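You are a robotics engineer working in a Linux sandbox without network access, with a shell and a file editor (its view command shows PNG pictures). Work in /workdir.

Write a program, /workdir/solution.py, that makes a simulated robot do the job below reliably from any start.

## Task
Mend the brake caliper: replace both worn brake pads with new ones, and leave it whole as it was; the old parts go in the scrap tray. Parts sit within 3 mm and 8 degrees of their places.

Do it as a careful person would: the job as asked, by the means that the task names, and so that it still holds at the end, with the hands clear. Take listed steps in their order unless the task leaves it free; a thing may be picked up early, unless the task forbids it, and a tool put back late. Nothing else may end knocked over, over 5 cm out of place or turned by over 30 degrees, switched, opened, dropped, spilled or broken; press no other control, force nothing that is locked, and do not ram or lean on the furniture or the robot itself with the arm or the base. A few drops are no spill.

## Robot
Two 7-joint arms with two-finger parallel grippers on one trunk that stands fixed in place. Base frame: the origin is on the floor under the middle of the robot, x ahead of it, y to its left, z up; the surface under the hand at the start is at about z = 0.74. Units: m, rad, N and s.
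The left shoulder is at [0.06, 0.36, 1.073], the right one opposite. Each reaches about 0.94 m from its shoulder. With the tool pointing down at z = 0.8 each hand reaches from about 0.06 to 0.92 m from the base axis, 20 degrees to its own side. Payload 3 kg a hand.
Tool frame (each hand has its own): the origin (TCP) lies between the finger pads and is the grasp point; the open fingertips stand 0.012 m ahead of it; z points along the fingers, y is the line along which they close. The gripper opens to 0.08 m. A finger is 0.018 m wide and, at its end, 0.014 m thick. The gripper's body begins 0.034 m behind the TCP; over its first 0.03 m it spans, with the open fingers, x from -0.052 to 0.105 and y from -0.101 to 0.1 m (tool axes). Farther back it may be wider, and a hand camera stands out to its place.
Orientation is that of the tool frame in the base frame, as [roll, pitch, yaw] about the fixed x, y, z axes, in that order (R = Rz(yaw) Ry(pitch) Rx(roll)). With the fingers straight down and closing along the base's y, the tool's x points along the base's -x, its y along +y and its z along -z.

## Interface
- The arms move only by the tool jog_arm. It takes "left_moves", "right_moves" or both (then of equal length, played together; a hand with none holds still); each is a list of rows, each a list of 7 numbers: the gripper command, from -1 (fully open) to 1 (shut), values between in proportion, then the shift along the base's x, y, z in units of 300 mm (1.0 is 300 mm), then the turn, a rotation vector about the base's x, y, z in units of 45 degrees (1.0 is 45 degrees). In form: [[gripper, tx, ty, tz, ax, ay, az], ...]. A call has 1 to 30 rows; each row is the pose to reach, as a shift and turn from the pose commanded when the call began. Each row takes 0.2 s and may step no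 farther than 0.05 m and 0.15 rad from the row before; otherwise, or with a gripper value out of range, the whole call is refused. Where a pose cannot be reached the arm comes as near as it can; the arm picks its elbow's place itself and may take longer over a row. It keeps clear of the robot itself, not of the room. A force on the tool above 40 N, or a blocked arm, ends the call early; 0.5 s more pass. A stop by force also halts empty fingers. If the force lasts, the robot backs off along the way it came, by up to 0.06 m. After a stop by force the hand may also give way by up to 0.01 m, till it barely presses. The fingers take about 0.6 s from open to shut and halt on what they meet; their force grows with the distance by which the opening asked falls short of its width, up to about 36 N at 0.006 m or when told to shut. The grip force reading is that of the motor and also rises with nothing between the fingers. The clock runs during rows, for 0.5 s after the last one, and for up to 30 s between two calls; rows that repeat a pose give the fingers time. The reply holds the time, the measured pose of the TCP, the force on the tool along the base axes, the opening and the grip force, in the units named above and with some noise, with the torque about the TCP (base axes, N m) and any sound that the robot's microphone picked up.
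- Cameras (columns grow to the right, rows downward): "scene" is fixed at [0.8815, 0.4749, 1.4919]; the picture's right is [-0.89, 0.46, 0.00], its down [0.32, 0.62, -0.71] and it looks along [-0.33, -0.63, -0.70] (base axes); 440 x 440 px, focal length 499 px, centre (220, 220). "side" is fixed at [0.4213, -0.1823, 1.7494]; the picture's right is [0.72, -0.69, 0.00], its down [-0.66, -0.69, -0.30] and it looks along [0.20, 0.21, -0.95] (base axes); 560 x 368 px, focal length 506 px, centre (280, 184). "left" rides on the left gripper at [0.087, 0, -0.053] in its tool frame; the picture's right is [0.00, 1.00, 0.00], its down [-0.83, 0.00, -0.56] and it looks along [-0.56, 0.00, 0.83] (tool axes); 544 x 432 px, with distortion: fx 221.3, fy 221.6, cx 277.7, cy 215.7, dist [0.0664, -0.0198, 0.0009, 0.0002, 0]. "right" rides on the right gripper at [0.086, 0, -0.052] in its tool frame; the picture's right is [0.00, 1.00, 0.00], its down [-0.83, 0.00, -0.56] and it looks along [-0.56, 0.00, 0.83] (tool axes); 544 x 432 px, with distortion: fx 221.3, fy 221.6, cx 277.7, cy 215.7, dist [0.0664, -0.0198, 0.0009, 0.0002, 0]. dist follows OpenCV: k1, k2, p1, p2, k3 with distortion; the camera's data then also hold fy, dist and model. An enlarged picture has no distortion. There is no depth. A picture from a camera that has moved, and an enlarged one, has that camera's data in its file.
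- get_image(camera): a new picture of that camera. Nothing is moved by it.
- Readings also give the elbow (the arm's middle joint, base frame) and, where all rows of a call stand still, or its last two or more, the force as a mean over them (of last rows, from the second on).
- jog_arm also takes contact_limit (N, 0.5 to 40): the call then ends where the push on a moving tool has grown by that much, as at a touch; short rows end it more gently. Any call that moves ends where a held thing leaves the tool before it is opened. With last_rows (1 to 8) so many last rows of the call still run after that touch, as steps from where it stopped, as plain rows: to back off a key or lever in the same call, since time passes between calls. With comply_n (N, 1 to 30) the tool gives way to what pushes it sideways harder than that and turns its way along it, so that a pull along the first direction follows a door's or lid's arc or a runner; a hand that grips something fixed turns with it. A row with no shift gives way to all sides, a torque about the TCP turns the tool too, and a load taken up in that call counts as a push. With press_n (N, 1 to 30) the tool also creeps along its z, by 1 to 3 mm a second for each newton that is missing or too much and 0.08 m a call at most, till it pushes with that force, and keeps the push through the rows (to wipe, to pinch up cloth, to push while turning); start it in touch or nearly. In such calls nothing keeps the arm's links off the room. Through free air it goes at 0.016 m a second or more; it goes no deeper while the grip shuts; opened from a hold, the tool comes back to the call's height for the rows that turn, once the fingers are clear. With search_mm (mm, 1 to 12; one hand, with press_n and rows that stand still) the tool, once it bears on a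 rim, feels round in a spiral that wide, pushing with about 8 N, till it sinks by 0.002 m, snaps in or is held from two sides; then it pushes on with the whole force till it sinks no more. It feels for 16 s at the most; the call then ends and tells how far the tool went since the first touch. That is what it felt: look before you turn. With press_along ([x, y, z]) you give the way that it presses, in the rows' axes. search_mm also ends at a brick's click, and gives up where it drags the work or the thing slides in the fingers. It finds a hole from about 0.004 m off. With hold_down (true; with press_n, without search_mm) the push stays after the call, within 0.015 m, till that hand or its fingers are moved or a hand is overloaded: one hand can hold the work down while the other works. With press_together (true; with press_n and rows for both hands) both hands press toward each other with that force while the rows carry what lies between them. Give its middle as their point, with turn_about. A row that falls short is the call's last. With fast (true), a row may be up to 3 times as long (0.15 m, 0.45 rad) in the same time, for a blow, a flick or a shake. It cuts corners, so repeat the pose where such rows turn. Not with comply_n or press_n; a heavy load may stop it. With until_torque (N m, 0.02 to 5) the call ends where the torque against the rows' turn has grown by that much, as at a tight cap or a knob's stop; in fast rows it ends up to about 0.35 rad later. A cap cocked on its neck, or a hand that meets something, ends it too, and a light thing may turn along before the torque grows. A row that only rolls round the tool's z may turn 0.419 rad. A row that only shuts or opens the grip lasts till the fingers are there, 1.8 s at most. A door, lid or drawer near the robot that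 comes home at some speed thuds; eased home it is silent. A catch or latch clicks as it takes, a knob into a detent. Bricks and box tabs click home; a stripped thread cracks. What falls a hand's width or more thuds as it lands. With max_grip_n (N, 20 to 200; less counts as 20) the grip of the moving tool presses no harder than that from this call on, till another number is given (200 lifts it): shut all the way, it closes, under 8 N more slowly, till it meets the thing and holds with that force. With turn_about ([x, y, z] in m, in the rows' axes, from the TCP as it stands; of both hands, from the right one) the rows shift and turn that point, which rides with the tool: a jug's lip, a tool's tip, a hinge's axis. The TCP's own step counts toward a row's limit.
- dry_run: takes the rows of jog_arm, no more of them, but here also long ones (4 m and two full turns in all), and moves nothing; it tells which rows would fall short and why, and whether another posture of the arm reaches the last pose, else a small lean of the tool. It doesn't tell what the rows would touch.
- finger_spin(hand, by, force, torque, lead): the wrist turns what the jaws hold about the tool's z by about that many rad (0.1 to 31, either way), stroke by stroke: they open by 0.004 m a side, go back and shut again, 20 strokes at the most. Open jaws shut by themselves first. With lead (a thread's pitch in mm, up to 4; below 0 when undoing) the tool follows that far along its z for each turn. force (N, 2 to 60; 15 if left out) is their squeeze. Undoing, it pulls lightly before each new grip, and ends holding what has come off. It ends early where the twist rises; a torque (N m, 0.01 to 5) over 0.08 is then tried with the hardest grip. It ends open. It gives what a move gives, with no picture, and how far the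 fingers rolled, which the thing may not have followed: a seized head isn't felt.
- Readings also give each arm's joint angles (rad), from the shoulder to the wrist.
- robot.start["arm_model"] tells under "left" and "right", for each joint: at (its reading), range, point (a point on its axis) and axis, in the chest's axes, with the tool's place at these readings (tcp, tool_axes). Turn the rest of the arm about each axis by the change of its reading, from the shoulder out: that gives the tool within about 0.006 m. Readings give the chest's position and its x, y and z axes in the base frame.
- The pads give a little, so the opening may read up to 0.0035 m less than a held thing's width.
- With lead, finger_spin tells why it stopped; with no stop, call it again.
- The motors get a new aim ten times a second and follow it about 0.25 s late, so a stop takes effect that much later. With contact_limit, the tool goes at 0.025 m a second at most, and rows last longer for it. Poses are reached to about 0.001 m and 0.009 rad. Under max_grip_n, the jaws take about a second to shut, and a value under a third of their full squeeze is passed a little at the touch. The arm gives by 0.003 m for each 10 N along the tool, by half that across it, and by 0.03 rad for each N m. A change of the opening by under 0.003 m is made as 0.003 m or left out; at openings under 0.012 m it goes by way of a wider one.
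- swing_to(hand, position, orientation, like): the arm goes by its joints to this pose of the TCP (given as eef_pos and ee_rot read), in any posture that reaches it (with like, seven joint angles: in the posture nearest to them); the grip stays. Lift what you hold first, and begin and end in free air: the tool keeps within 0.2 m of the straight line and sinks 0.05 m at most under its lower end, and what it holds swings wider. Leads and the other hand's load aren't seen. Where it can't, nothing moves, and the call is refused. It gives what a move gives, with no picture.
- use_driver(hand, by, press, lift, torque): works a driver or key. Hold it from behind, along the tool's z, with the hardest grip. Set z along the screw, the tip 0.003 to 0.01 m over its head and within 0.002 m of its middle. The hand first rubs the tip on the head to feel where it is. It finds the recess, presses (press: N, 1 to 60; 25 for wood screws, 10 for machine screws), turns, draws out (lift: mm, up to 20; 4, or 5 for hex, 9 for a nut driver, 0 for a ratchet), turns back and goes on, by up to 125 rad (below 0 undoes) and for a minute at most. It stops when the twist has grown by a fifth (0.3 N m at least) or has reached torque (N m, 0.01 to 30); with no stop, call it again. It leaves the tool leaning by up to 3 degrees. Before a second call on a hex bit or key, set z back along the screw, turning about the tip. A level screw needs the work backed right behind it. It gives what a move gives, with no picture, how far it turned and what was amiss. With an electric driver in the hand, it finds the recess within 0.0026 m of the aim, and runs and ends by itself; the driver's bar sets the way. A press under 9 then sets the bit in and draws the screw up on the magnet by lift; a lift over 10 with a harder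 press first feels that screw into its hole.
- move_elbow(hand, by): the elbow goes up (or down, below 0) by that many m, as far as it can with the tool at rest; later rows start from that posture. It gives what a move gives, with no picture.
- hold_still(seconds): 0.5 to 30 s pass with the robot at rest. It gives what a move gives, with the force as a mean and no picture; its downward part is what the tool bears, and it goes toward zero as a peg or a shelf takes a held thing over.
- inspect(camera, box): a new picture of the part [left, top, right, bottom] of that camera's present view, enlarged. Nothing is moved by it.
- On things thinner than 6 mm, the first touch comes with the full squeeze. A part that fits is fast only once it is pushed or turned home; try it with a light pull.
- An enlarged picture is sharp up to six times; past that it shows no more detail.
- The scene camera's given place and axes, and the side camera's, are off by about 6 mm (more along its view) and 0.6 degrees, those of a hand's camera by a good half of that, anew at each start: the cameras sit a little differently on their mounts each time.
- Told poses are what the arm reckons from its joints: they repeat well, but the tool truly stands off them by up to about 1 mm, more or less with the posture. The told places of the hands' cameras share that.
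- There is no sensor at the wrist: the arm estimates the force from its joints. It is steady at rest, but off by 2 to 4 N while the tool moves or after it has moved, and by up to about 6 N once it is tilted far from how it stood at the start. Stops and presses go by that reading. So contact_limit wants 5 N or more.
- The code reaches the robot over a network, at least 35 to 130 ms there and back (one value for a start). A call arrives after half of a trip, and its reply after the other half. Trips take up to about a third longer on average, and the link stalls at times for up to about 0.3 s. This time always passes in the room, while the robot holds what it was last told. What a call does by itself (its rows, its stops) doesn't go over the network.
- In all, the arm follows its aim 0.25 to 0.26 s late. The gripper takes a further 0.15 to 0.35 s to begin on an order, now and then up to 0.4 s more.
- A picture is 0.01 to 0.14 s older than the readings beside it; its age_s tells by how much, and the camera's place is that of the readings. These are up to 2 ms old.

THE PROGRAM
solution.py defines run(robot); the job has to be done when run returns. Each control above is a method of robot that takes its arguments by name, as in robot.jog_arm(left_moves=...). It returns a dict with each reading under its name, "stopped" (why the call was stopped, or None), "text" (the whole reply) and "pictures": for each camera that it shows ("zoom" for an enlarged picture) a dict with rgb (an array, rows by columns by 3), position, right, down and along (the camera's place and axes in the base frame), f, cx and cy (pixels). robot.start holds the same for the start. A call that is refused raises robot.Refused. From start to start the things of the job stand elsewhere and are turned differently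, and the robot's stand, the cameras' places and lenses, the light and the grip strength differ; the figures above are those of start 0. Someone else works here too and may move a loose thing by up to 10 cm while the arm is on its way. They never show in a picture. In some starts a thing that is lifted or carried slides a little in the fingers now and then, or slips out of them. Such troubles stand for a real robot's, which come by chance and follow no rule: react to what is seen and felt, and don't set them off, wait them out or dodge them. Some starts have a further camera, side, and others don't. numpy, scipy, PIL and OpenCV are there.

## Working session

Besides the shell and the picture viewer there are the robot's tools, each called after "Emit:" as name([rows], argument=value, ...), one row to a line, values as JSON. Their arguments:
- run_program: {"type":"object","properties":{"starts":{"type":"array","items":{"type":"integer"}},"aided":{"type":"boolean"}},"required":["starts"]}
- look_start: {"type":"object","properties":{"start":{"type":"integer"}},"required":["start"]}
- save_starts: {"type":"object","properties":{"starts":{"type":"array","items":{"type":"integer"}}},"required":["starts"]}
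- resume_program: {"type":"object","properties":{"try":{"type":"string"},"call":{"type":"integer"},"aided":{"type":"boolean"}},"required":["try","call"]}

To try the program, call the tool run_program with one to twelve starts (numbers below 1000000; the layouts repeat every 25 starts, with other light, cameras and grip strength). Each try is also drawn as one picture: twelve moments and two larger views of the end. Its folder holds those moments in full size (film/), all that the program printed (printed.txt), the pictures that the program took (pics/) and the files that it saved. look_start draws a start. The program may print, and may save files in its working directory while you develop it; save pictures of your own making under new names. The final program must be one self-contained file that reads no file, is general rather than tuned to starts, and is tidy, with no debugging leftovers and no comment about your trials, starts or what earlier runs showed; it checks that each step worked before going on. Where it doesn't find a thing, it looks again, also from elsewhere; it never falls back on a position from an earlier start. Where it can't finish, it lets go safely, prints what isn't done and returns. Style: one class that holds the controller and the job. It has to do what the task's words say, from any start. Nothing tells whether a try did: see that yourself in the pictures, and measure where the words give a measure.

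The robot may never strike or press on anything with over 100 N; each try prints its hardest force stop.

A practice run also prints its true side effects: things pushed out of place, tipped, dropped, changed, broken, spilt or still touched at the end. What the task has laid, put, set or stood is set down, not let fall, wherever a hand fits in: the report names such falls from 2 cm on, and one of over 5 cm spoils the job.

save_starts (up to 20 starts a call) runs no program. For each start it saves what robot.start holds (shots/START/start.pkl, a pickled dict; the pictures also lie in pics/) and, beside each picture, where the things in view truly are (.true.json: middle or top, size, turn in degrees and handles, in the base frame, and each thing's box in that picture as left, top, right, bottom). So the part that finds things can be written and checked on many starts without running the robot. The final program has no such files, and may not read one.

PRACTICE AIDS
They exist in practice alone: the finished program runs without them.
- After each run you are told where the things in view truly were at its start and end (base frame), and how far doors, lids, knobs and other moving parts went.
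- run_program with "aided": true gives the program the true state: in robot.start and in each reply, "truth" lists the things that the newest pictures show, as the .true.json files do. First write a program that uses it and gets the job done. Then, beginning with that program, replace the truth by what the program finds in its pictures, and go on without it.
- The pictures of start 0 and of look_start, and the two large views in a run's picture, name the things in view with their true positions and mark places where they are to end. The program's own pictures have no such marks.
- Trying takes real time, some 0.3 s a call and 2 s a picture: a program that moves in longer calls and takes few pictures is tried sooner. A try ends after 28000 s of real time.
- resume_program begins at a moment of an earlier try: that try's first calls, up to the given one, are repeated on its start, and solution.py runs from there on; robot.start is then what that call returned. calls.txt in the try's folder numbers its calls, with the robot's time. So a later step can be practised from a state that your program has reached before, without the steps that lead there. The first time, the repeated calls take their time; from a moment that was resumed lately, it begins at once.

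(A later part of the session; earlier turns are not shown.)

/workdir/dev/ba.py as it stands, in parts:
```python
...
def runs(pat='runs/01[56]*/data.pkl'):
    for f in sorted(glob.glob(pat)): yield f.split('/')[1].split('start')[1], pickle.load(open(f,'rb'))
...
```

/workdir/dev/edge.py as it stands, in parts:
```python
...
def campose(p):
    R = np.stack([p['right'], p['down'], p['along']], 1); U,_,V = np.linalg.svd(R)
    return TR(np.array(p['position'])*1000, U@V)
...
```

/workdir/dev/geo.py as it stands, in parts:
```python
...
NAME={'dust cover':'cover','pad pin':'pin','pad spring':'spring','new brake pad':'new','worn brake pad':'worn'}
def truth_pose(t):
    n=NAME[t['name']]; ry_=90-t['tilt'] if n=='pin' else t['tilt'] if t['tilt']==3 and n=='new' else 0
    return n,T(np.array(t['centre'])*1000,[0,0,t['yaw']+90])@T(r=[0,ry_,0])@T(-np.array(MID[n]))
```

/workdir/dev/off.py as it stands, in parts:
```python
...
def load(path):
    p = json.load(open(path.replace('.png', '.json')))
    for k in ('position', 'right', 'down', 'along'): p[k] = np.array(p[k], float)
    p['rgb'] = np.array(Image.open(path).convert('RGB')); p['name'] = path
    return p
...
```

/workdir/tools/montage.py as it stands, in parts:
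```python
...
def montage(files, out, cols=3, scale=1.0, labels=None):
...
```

View /workdir/pics/m.png

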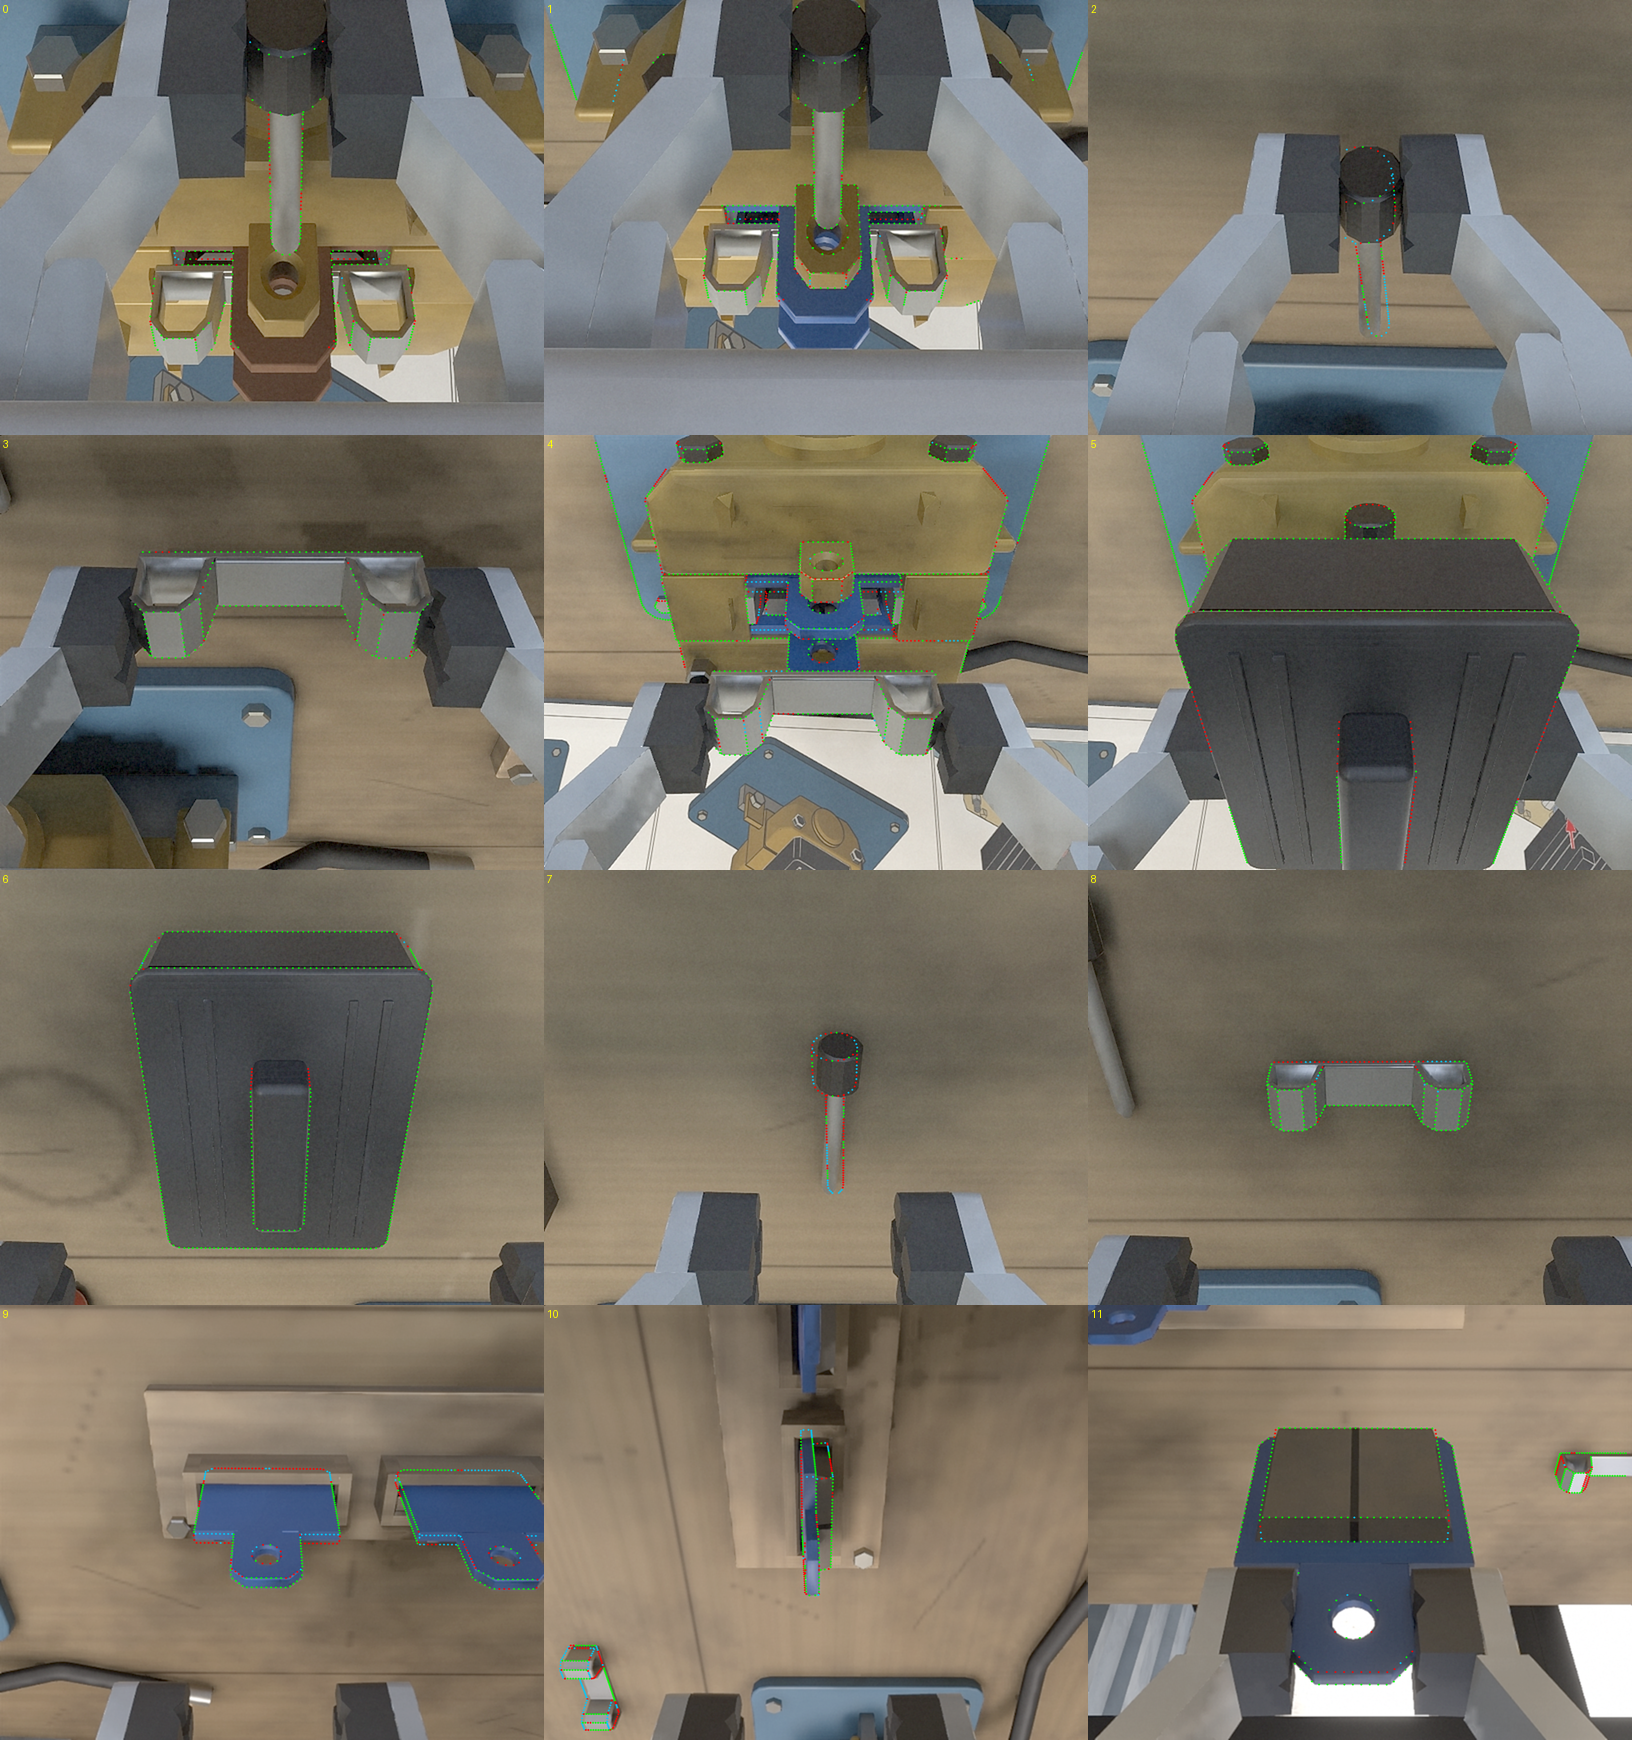

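```bash
cd /workdir; for f in runs/01[56]*/log.txt; do echo $f; grep "heard" $f | sed -e 's/\[[^]]*\] err//' -e 's/"stopped.*//' | cut -c1-130; done 2>&1 | head -70; sed -n '/cover before/,$p' runs/016_start7/log.txt | cut -c1-200
```

```text
runs/015_start1/log.txt
   grip r t 38.4  [ 0.2 -0.7  0.3] F [0.4, 4.0, 0.5] w 0.0617 g 30.6 ['heard: pop']
   pull r t 62.6  [ 0.4  0.5 -0.5] F [0.1, 1.9, 0.1] w 0.0106 g 30.2 ['heard: pop']
   fit r t 264.0  [10.25 -0.8   0.67] F [-3.8, 0.7, 1.1] w 0.0108 g 29.6 ['heard: snap', 
   fit r t 287.6  [ -0.5   0.5 -14.2] F [-11.4, -2.0, 24.2] w 0.0617 g 30.1 ['heard: snap']
runs/015_start3/log.txt
   lift r t 44.7  [ 0.1 -0.   0.2] F [-0.5, 2.1, -0.4] w 0.0615 g 41.0 ['heard: pop']
   pull r t 66.1  [-0.3 -1.   0.1] F [0.0, 0.0, 0.4] w 0.0105 g 40.9 ['heard: pop']
   fit r t 281.9  [9.91 0.08 1.34] F [-3.9, 3.2, 0.2] w 0.0106 g 40.9 ['heard: snap', 
   fit r t 307.7  [ -0.9  -0.5 -15. ] F [-0.8, 0.1, 2.7] w 0.0615 g 40.4 ['heard: snap', 
runs/016_start10/log.txt
   lift l t 41.0  [-0.1  0.  -0.3] F [0.6, 2.4, -1.0] w 0.0616 g 36.8 ['heard: pop']
   pull l t 61.6  [0.2 0.4 0. ] F [1.8, 0.9, -0.7] w 0.0104 g 37.1 ['heard: pop']
runs/016_start11/log.txt
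   lift l t 41.0  [0.  0.6 9.1] F [1.8, 2.7, -0.2] w 0.0306 g 0.0 ['heard: pop', 'stopped in row 6 (left hand): the held thing lef
    l t 56.0  [ 0.1  0.5 -6.8] F [-5.6, 4.5, 18.7] w 0.0174 g 0.0 ['heard: snap']
   lift l t 84.6  [ 0.2 -0.4  0. ] F [0.2, 2.6, -0.8] w 0.0616 g 31.2 ['heard: pop', 'stops so far: 1, the hardest at 49 N']
runs/016_start2/log.txt
   lift r t 42.6  [0.4 0.2 0.3] F [2.0, -1.6, -0.2] w 0.0614 g 44.0 ['heard: pop']
   pull r t 64.5  [ 0.8 -0.2  0.1] F [1.0, -0.7, 2.0] w 0.0106 g 44.0 ['heard: pop']
   fit r t 276.2  [10.39  0.92  0.91] F [0.6, -1.5, -1.0] w 0.0106 g 43.9 ['heard: snap', 
   fit r t 300.6  [  0.4  -1.  -14.9] F [-14.5, -7.0, 23.3] w 0.0614 g 44.4 ['heard: snap']
runs/016_start25/log.txt
   lift r t 43.5  [ 0.2 -1.3 -1. ] F [-0.5, 1.2, 0.4] w 0.0616 g 29.5 ['the left forearm leant on something, up to 33 N', 'heard: 
   pull r t 64.2  [ 1.1  0.2 -0.3] F [-0.3, 0.8, 0.0] w 0.0106 g 29.6 ['the left forearm leant on something, up to 17 N', 'heard: 
runs/016_start4/log.txt
   lift r t 45.2  [ 0.1  0.3 -0.2] F [-0.1, -0.6, -1.0] w 0.0616 g 33.7 ['heard: pop']
   pull r t 66.8  [-0.   0.4  0.1] F [0.3, 0.8, -1.2] w 0.0104 g 34.3 ['heard: pop']
   fit r t 284.0  [8.46 0.62 1.52] F [-25.0, -4.8, 4.6] w 0.0109 g 33.9 ['heard: snap']
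   fit r t 309.7  [ -0.4   0.2 -13.8] F [-1.3, -1.3, 0.8] w 0.0616 g 33.7 ['heard: snap', 
runs/016_start5/log.txt
   lift r t 45.0  [ 0.   0.1 -0.2] F [-0.5, -0.2, 0.2] w 0.0615 g 27.9 ['heard: pop']
   pull r t 66.3  [-0.2 -0.6  0.3] F [0.7, -1.2, -0.7] w 0.0105 g 28.5 ['heard: pop']
   fit r t 274.8  [ 9.61 -0.7   1.41] F [-5.1, -1.9, -1.6] w 0.0109 g 27.8 ['heard: snap', 
   fit r t 299.6  [ -0.9   0.8 -15.7] F [-9.6, -9.1, 26.4] w 0.0617 g 27.7 ['heard: snap']
runs/016_start6/log.txt
   lift r t 43.5  [0.3 0.1 0.2] F [-1.7, 3.1, -1.0] w 0.0614 g 39.9 ['heard: pop']
   pull r t 64.6  [ 0.   0.1 -0.1] F [-2.1, 1.3, 1.7] w 0.0104 g 39.9 ['heard: pop']
runs/016_start7/log.txt
   grip l t 39.2  [-0.   0.5  0.2] F [-0.7, -0.7, 0.1] w 0.0617 g 33.6 ['heard: pop']
   pull l t 63.6  [-0.7 -0.6  0.1] F [0.0, 0.1, 0.4] w 0.0106 g 33.1 ['heard: pop']
   fit l t 271.4  [10.    0.44  1.47] F [-4.2, -0.7, 0.0] w 0.0106 g 33.0 ['heard: snap', 
   fit l t 297.6  [ -1.2   0.6 -14.9] F [-9.8, 2.6, 26.3] w 0.0617 g 33.0 ['heard: snap']
runs/016_start8/log.txt
   lift l t 41.8  [0.  0.2 0.4] F [0.1, 0.3, -2.3] w 0.0616 g 42.2 ['heard: pop']
   pull l t 62.5  [-0.4 -0.3  0.6] F [0.4, 2.2, -0.4] w 0.0105 g 41.7 ['heard: pop']
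runs/016_start9/log.txt
   lift r t 42.0  [0.4 0.3 0.2] F [0.1, 0.6, -3.2] w 0.0616 g 39.9 ['heard: pop']
   pull r t 63.1  [ 0.3 -0.7  0. ] F [0.2, 2.6, -0.6] w 0.0104 g 40.9 ['heard: pop']
   fit r t 270.3  [ 9.31 -0.5   0.21] F [-6.7, -0.9, 0.8] w 0.0104 g 40.3 ['heard: snap', 
   fit r t 294.4  [ -1.2  -0.3 -14.6] F [-13.0, -7.1, 24.3] w 0.0616 g 40.2 ['heard: snap']
LOOK cover before 63
      T dust cover (0.655, 0.091, 0.856) -90.0 0
   fit l t 297.6 [655.    89.8  826.6   -0.09  -0.63   0.21] err [ -1.2   0.6 -14.9] F [-9.8, 2.6, 26.3] w 0.0617 g 33.0 ['heard: snap']
   short by [ 0.  -0.3 -0.2]
    l t 298.4 [655.    89.8  826.6   -0.09  -0.69   0.21] err [0. 0. 0.] F [-3.0, -0.1, -0.6] w 0.0617 g 33.3 
    l t 300.4 [655.8   89.7  827.8   -0.21  -1.2    0.21] err [-0.8  0.1 -1.2] F [-1.5, -1.1, -0.1] w 0.0795 g 0.0 
    l t 301.8 [655.5   89.7  878.2   -0.21  -1.32   0.21] err [-0.5  0.1 -1.6] F [-1.4, -0.7, -0.1] w 0.0795 g 0.1 
LOOK cover done 64
```

```bash
cd /workdir; cat > /tmp/c.py <<'E'
import sys; sys.path[:0]=['/workdir/dev']
from geo import *
import collections
S=collections.defaultdict(list); ims=[]
for st,D in runs():
    t=[t for t in D[0]['truth'] if t['name']=='dust cover'][0]; C=np.array(t['centre'][:2]+[.81])*1000
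    for d in D:
        p=d['full']; L=np.log(cv2.blur(p['rgb'].astype(np.float32),(3,3))+4); med=np.median(L[:280].reshape(-1,3),0); L=L-med
        def at(n,X):
            u,v=pix(p,ap(inv(campose(p)),np.array(X,float)))
            if 3<u<540 and 3<v<290: l=L[int(v+.5),int(u+.5)]; S[n].append((l[2]-l[0],l[0]-l[1],l.mean()))
        if d['tag']=='high':
            at('plate',C+[-50,0,-62]); at('plate',C+[-45,55,-62]); at('gold',C+[-44,0,-12]); at('tray',C+[-10,-265,-66]); at('pad',C+[-29,201,-30]); at('cover',C+[-10,15,24])
            for a in((-150,0),(-100,100),(-100,-150),(0,130),(-200,-50)): at('bench',C+[*a,-70])
            if len(ims)<6 and st in('1','10','25','6'): ims.append(p['rgb'])
        for t in d['truth']:
            if t['name'] in NAME:
                n,P=truth_pose(t)
                if d['tag']==n+' parked' or d['tag']==n+' waiting':
                    for k,X in dict(cover=[(0,15,24)],pin=[(-6,0,4),(25,0,1)],spring=[(0,0,2),(0,20,12)])[n].__iter__().__class__ and enumerate(dict(cover=[(0,15,24)],pin=[(-6,0,4),(25,0,1)],spring=[(0,0,2),(0,20,12)])[n]): at(n+str(k),ap(P,np.array(X,float)))
                if d['tag']=='in tray' and n=='worn' and t['tilt']>80: at('worn',np.array(t['centre'])*1000+[-10,0,2])
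                if d['tag']=='rack' and n=='new' and t['tilt']==3: at('pad near',ap(P,np.array([-2,0,-11.])))
for k,a in S.items(): print(k.ljust(8),len(a),np.min(a,0).round(2),np.median(a,0).round(2),np.max(a,0).round(2))
D=pickle.load(open('runs/016_start4/data.pkl','rb'))
montage(ims[:3]+[D[32]['full']['rgb'],D[34]['full']['rgb'],D[34]['zoom']['rgb']],'pics/m.png',3,1)
E
python3 /tmp/c.py
```

```text
plate    48 [ 0.81 -0.57 -0.27] [ 0.95 -0.49  0.01] [ 1.11 -0.43  0.24]
gold     24 [-0.8   0.04 -0.26] [-0.54  0.07 -0.09] [-0.42  0.12  0.15]
tray     24 [-0.8   0.66 -0.44] [-0.68  0.74 -0.05] [-0.59  0.83  0.05]
pad      24 [ 1.35 -0.74 -0.46] [ 1.52 -0.66 -0.35] [ 1.66 -0.52 -0.24]
bench    120 [-0.12 -0.07 -0.37] [-0.04 -0.    0.05] [0.08 0.05 0.4 ]
cover0   19 [ 0.29 -0.21 -1.35] [ 0.41 -0.15 -1.15] [ 0.5  -0.09 -0.85]
pin0     19 [-0.07 -0.1  -1.14] [ 0.09 -0.04 -0.88] [ 0.22  0.05 -0.43]
pin1     19 [-0.19 -0.05 -0.35] [ 0.03 -0.   -0.02] [0.11 0.09 0.32]
spring0  19 [ 0.28 -0.19 -0.11] [ 0.37 -0.16  0.03] [ 0.46 -0.13  0.23]
spring1  19 [ 0.31 -0.17 -0.35] [ 0.35 -0.14  0.02] [ 0.4  -0.09  0.15]
worn     32 [-0.3   0.08 -0.68] [-0.17  0.15 -0.45] [-0.08  0.22 -0.19]
pad near 32 [ 1.24 -0.84 -0.81] [ 1.54 -0.65 -0.34] [ 1.78 -0.44 -0.1 ]
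```

View /workdir/pics/m.png

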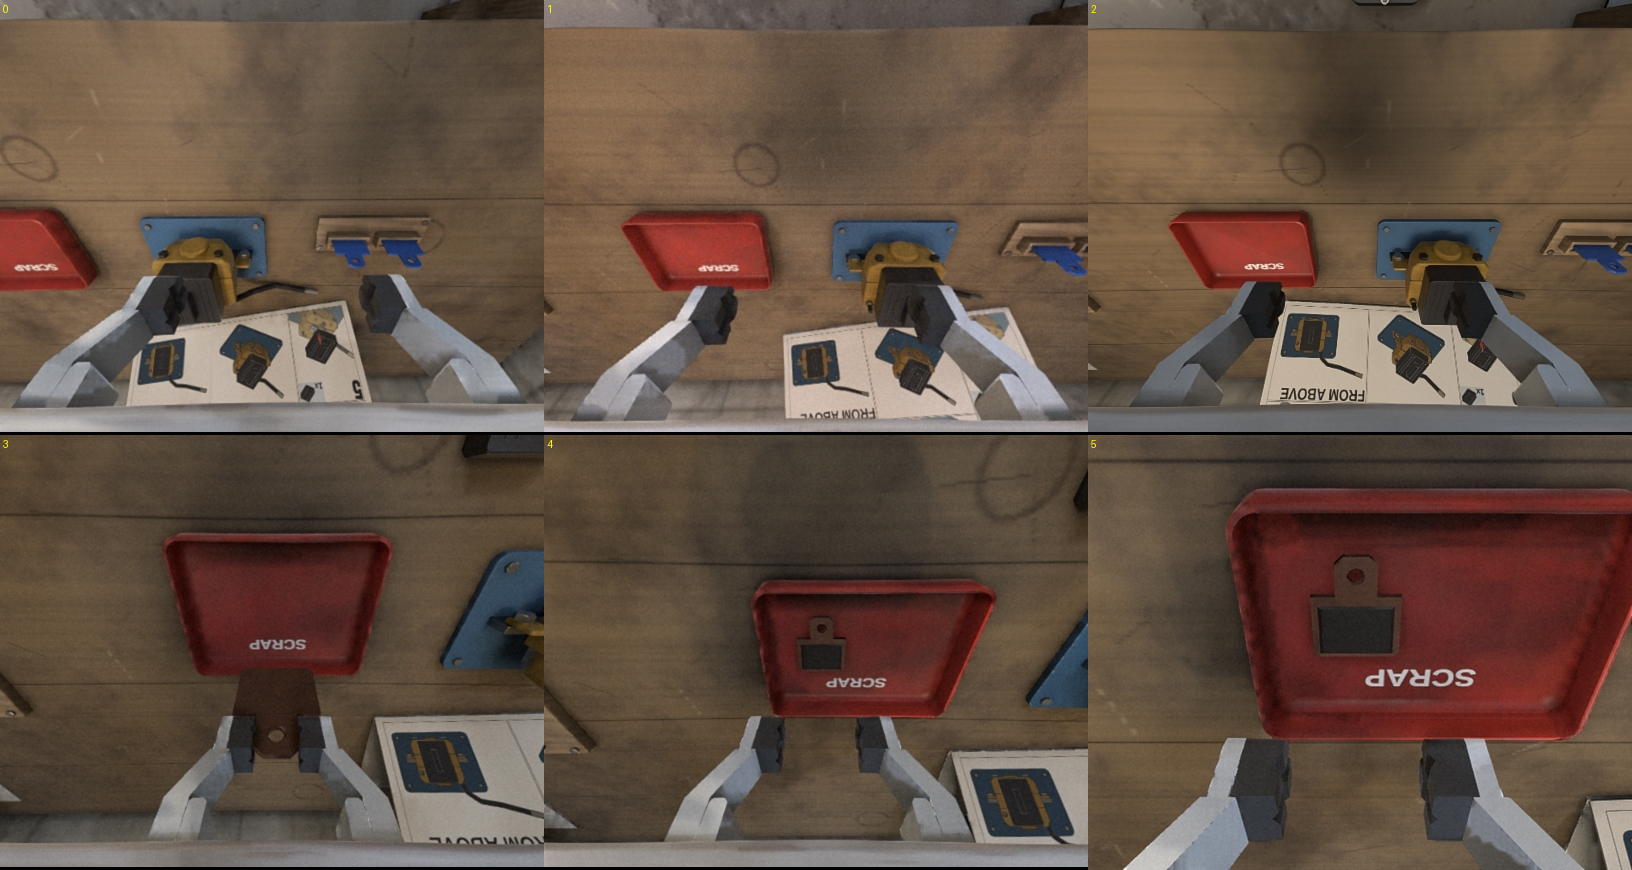

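```bash
cd /workdir; ls; ls dev tools runs; cat dev/aid1.py
```

```text
dev
pics
runs
shots
solution.py
start0
tools
dev:
__pycache__
aid1.py
ba.py
base.py
edge.py
geo.py
off.py

runs:
002_start0
003_start2
004_start0
005_start0
006_start0
007_start0
008_start0
009_start0
010_start0
011_start0
012_start0
013_start0
014_start0
014_start10
014_start5
015_start1
015_start3
016_start10
016_start11
016_start2
016_start25
016_start4
016_start5
016_start6
016_start7
016_start8
016_start9
017_start25
017_start3

tools:
montage.py
show.py
import sys, os, pickle, re
import numpy as np, cv2
from scipy.spatial.transform import Rotation as Rot
np.set_printoptions(precision=2, suppress=True, linewidth=220)
inv = np.linalg.inv
def T(x=0, y=0, z=0, rx=0, ry=0, rz=0):
    M = np.eye(4); M[:3,:3] = Rot.from_euler('xyz', [rx, ry, rz], degrees=True).as_matrix(); M[:3,3] = x, y, z; return M
DOWN = T(ry=180)
def six(M): return np.r_[M[:3,3], Rot.from_matrix(M[:3,:3]).as_euler('xyz', degrees=True)]
class A:
    def __init__(s, robot):
        s.robot = robot; s.last = robot.start; s.log = open('log.txt', 'w'); s.data = []; s.known = {}
        s.aim = {h: s.pose(h) for h in ('left', 'right')}; s.jaw = {'left': 80, 'right': 80}
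    def say(s, *a): print(*a, file=s.log, flush=True)
    def pose(s, h):
        return T(*np.array(s.last[h+'_eef_pos'])*1000, *np.degrees(s.last[h+'_ee_rot']))
    def row(s, h, M):
        A = s.aim[h]
        return [float(v) for v in (np.clip(1-s.jaw[h]/40, -1, 1), *(M[:3,3]-A[:3,3])/300, *Rot.from_matrix(M[:3,:3]@A[:3,:3].T).as_rotvec()/(np.pi/4))]
    def go(s, h, M=None, jaw=None, step=40, hold=0, tag='', **kw):
        A = s.aim[h]; M = A if M is None else M
        if jaw is not None: s.jaw[h] = jaw
        r = np.array(s.row(h, M)); n = max(1, int(np.ceil(max(np.linalg.norm(r[1:4])*300/step, np.linalg.norm(r[4:])*np.pi/4/0.13))))
        if n + hold > 30:
            H = np.eye(4); H[:3,3] = (A[:3,3]+M[:3,3])/2; H[:3,:3] = Rot.from_rotvec(r[4:]*np.pi/8).as_matrix()@A[:3,:3]
            if s.go(h, H, step=step, tag=tag, **kw): return s.last['stopped']
            return s.go(h, M, step=step, hold=hold, tag=tag, **kw)
        rows = [[r[0], *map(float, r[1:]*k/n)] for k in list(range(1, n+1)) + [n]*hold]
        s.last = q = s.robot.jog_arm(**{h+'_moves': rows}, **kw)
        extra = [l for l in q['text'].split('\n') if not l.startswith(('left_', 'right_', 'clock', 'chest', 'left joints allow', 'right joints allow'))]
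        s.say('  ', tag, h[0], 't', q['clock'], six(s.pose(h)@DOWN), 'err', M[:3,3]-s.pose(h)[:3,3], 'F', q[h+'_contact_force'], 'w', q[h+'_grip_width'], 'g', q[h+'_finger_force'], extra or '')
        s.aim[h] = s.pose(h) if q['stopped'] or 'out of reach' in q['text'] else M
        return q['stopped']
    def settle(s, h, M, n=2):
        for i in range(n):
            P = s.pose(h); N = s.aim[h].copy(); N[:3,3] += M[:3,3]-P[:3,3]; N[:3,:3] = M[:3,:3]@P[:3,:3].T@N[:3,:3]
            s.go(h, N, tag='settle')
    def reach(s, h, poses):
        return 'fall short' not in s.robot.dry_run(**{h+'_moves': [s.row(h, M) for M in poses]})['text']
    def look(s, h, tag, X=None, half=90):
        r = s.robot.get_image(camera=h); p = r['pictures'][h]; z = None
        if X is not None:
            d = np.array(X)/1000 - p['position']; u = p['f']*(d@p['right'])/(d@p['along'])+p['cx']; v = p['f']*(d@p['down'])/(d@p['along'])+p['cy']
            hh = half*432/544; u = np.clip(u, half, 544-half); v = np.clip(v, hh, 432-hh)
            z = s.robot.inspect(camera=h, box=[float(u-half), float(v-hh), float(u+half), float(v+hh)])['pictures']['zoom']
        s.data.append(dict(h=h, tag=tag, tool=s.pose(h), w=s.last[h+'_grip_width']*1000, full=p, zoom=z, truth=r['truth']))
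        s.say('LOOK', tag, len(s.data)-1)
        for t in r['truth']:
            if 'centre' in t:
                k = (t['name'], tuple(t['centre']), t['yaw'], t['tilt'])
                if k not in s.known: s.say('      T', *k)
                s.known[k] = 1
        return r['truth']
    def near(s, tr, name, X):
        c = [t for t in tr if t['name'] == name and 'centre' in t]
        t = min(c, key=lambda t: np.linalg.norm(np.array(t['centre'])*1000-X))
        return np.array(t['centre'])*1000, t
    def over(s, h, M, z=900, jaw=None):
        A = s.aim[h].copy()
        if A[2,3] < z-5: A[2,3] = z; s.go(h, A, step=20)
        B = M.copy(); B[2,3] = max(z, M[2,3]); s.go(h, B, jaw=jaw)
    def use(s, h):
        o = 'left' if h == 'right' else 'right'
        if s.aim[o][2,3] < 990:
            s.go(o, T(z=60)@s.aim[o]); s.go(o, T(480, 360 if o == 'left' else -360, 1010)@DOWN)
    def main(s):
        t = [t for t in s.robot.start['truth'] if t['name'] == 'dust cover'][0]
        C = np.array(t['centre'][:2] + [0.81])*1000; K = T(*C); s.say('C', C)
        lean = {}
        for h in ('left', 'right'):
            for l in (0, 8, 16, 24):
                if s.reach(h, [K@T(25, 0, z)@T(ry=-l)@DOWN for z in (90, 15)]): break
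            lean[h] = l
        s.say('lean', lean)
        main = 'right' if C[1] < 15 else 'left'; sy = -1 if main == 'right' else 1
        for h in (('left', 'right') if main == 'right' else ('right', 'left')):
            s.use(h); o = 1 if h == 'left' else -1
            s.over(h, K@T(-150, o*100, 130)@DOWN)
            s.look(h, 'high')
            for w in (72, 45, 18):
                s.go(h, jaw=w, hold=3); s.look(h, 'fingers', s.pose(h)[:3,3], 50+w*1.1)
            s.go(h, jaw=80)
            for d in ((-40, o*70, 80), (-40, -o*30, 80), (0, 0, 70)):
                s.go(h, K@T(*d)@T(ry=-lean[h])@DOWN, hold=1); s.look(h, 'caliper', C+[0, 0, -20], 140)
            if h != main: s.go(h, T(z=60)@s.aim[h])
        h = main; L = T(ry=-lean[h])@DOWN
        G = dict(cover=T(0, 0, 18)@DOWN, pin=T(-10, 0, 6)@DOWN, spring=T(0, 0, 16)@DOWN)
        seat = dict(cover=K, pin=K@T(-24.5, 0, 9), spring=K)
        park = dict(cover=K@T(-160, 110*sy, -70), pin=K@T(-180, -10*sy, -63.5), spring=K@T(-140, -80*sy, -70))
        jaws = dict(cover=80, pin=17, spring=66); names = dict(cover='dust cover', pin='pad pin', spring='pad spring')
        for n in ('cover', 'pin', 'spring'):
            P = seat[n]@G[n]
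            s.over(h, P, 870, jaw=jaws[n]); s.go(h, T(z=45)@P, hold=2); s.look(h, n+' seated', C, 130)
            s.go(h, T(z=14)@P, step=20); s.settle(h, T(z=14)@P, 1)
            s.go(h, T(z=-14)@s.aim[h], step=5, contact_limit=10)
            s.go(h, jaw=0, max_grip_n=200, tag='grip'); s.go(h, hold=2)
            s.look(h, n+' gripped', s.pose(h)[:3,3], 110)
            if n == 'pin': s.go(h, T(x=-60)@s.aim[h], step=6, tag='pull'); s.look(h, n+' out', (s.pose(h)@T(-30))[:3,3], 80)
            s.go(h, T(z=40)@s.aim[h], step=6, tag='lift'); s.look(h, n+' lifted', s.pose(h)[:3,3], 110)
            P = park[n]@G[n]
            s.over(h, P, 870); s.go(h, T(z=12)@P, step=25); s.look(h, n+' carried', s.pose(h)[:3,3], 110)
            s.go(h, T(z=-4)@P, step=3, contact_limit=5, tag='down')
            s.go(h, jaw=jaws[n]+(8 if n == 'pin' else 0), hold=4); s.go(h, T(z=55)@s.aim[h], step=15)
            s.look(h, n+' parked', park[n][:3,3], 110)
        h = 'right'; s.use(h); l = lean[h]
        for k in (-1, 1):
            P = K@T(k*9.75, 0, 15.5+l/10)@T(ry=-l)@DOWN
            s.over(h, P, 880, jaw=30); s.go(h, T(z=45)@P, hold=2); s.look(h, 'old seated', C, 130)
            s.go(h, T(z=14)@P, step=20); s.settle(h, T(z=14)@P, 1)
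            s.go(h, T(z=-14)@s.aim[h], step=5, contact_limit=10)
            s.go(h, jaw=0, max_grip_n=20, tag='grip'); s.go(h, hold=2)
            s.go(h, T(z=65)@s.aim[h], step=8, tag='lift'); s.look(h, 'old lifted', (s.pose(h)@T(z=25))[:3,3], 110)
            s.over(h, K@T(-10, -265, 80)@DOWN, 890)
            tr = s.look(h, 'tray', (s.pose(h)@T(z=25))[:3,3], 110)
            c, t = s.near(tr, 'scrap tray', C); yaw = (t['yaw']+180) % 180 - 90
            E = T(c[0], c[1], 744, rz=yaw)@T(25, 35*k); Lp = 53.5+l/10
            def arc(a, t, dz=0): return E@T(-Lp*np.sin(np.radians(a)), 0, Lp*np.cos(np.radians(a))+dz, ry=-t)@DOWN
            a0 = max(25-l, 15)
            s.go(h, arc(a0, a0+l, 80)); s.go(h, arc(a0, a0+l, 12), step=20); s.go(h, arc(a0, a0+l, -2), step=3, contact_limit=5, tag='touch')
            for a, t in ((30, 22), (35, 19), (45, 12), (55, 6), (65, 0), (72, 0)): s.go(h, arc(a, t, -1), step=4, tag='arc')
            s.look(h, 'laid')
            s.go(h, jaw=34, hold=4); s.go(h, T(z=100)@s.aim[h], step=20); s.look(h, 'in tray', E[:3,3], 150)
        h = 'left'; s.use(h); l = lean[h]
        for k, y in ((1, 201), (-1, 269)):
            s.over(h, K@T(-27, y, 55)@DOWN, 880, jaw=30); s.go(h, K@T(-27, y, 45)@DOWN, hold=2)
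            tr = s.look(h, 'rack', C+[-27, y, -30], 120)
            c, t = s.near(tr, 'new brake pad', C+[-26, y, -34])
            pad = T(c[0]-1.2, c[1], 786, ry=3, rz=t['yaw']+90)
            S = K@T(k*9.0, 0, 0, rz=90+90*k); g = inv(S)@K@T(k*9.0, 0, 15.5+l/10)@T(ry=-l)@DOWN; P = pad@g
            if k == 1: s.go(h, T(*P[:3,3]+[0, 0, 60], rz=-90)@DOWN); s.look(h, 'rack side', C+[-27, y, -30], 120)
            s.go(h, T(z=50)@P, hold=1); s.look(h, 'rack above', C+[-27, y, -30], 120)
            s.go(h, T(z=14)@P, step=20); s.settle(h, T(z=14)@P, 1); s.go(h, T(z=-14)@s.aim[h], step=5, contact_limit=10)
            s.go(h, jaw=0, max_grip_n=200, tag='grip'); s.go(h, hold=2); g = inv(pad)@s.pose(h)
            s.look(h, 'new gripped', (s.pose(h)@T(z=25))[:3,3], 100)
            s.go(h, T(z=50)@s.aim[h], step=8, tag='lift'); s.go(h, T(z=45)@s.aim[h]); s.look(h, 'new lifted', (s.pose(h)@T(z=25))[:3,3], 100)
            if k == 1: s.go(h, T(*s.aim[h][:3,3], rz=-90)@DOWN)
            s.over(h, S@g, 895); s.go(h, T(z=58)@S@g, step=20); s.settle(h, T(z=58)@S@g)
            s.look(h, 'new above', C+[0, 0, 10], 130)
            s.go(h, T(z=-60)@s.aim[h], step=3, contact_limit=8, tag='insert')
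            s.look(h, 'new in', C+[0, 0, 10], 130)
            if s.pose(h)[2,3] > 832: s.say('CAUGHT'); return
            s.go(h, jaw=30, hold=4); s.go(h, T(z=50)@s.aim[h], step=15)
        h = main; s.use(h)
        for n in ('spring', 'pin', 'cover'):
            s.over(h, park[n]@G[n], 880, jaw=jaws[n]); s.go(h, T(z=55)@park[n]@G[n], hold=1)
            tr = s.look(h, n+' waiting', park[n][:3,3], 110); c, t = s.near(tr, names[n], park[n][:3,3])
            part = T(c[0], c[1], 740, rz=t['yaw']+90)
            if n == 'pin': part = part@T(-18.5, 0, 5.5, ry=4)
            P = part@G[n]
            s.go(h, T(z=25)@P, step=20); s.settle(h, T(z=25)@P, 1); s.go(h, T(z=-25+(1.5 if n == 'pin' else 0))@s.aim[h], step=5, contact_limit=8)
            s.go(h, jaw=0, max_grip_n=200, tag='grip'); s.go(h, hold=2); g = inv(part)@s.pose(h)
            s.go(h, T(z=30)@s.aim[h], step=8); s.look(h, n+' picked', s.pose(h)[:3,3], 110)
            d = np.array([-54, 0, 0] if n == 'pin' else [0, 0, 28]); P = T(*d)@seat[n]@g
            s.over(h, P, 875); s.go(h, P, step=15); s.settle(h, P)
            s.look(h, n+' before', C+[-20, 0, 10] if n == 'pin' else C+[0, 0, 15], 90 if n == 'pin' else 140)
            s.go(h, T(*-d*{'spring': 1.1, 'pin': 1.2, 'cover': 1.5}[n])@s.aim[h], step=3, contact_limit={'spring': 6, 'pin': 28, 'cover': 34}[n], tag='fit')
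            s.say('   short by', (s.pose(h)-seat[n]@g)[:3,3])
            s.go(h, s.pose(h)); s.go(h, jaw=jaws[n], hold=4); s.go(h, T(z=50)@s.aim[h], step=15); s.look(h, n+' done', C, 130)
def run(robot):
    a = A(robot)
    try: a.main()
    finally: pickle.dump(a.data, open('data.pkl', 'wb'))
```

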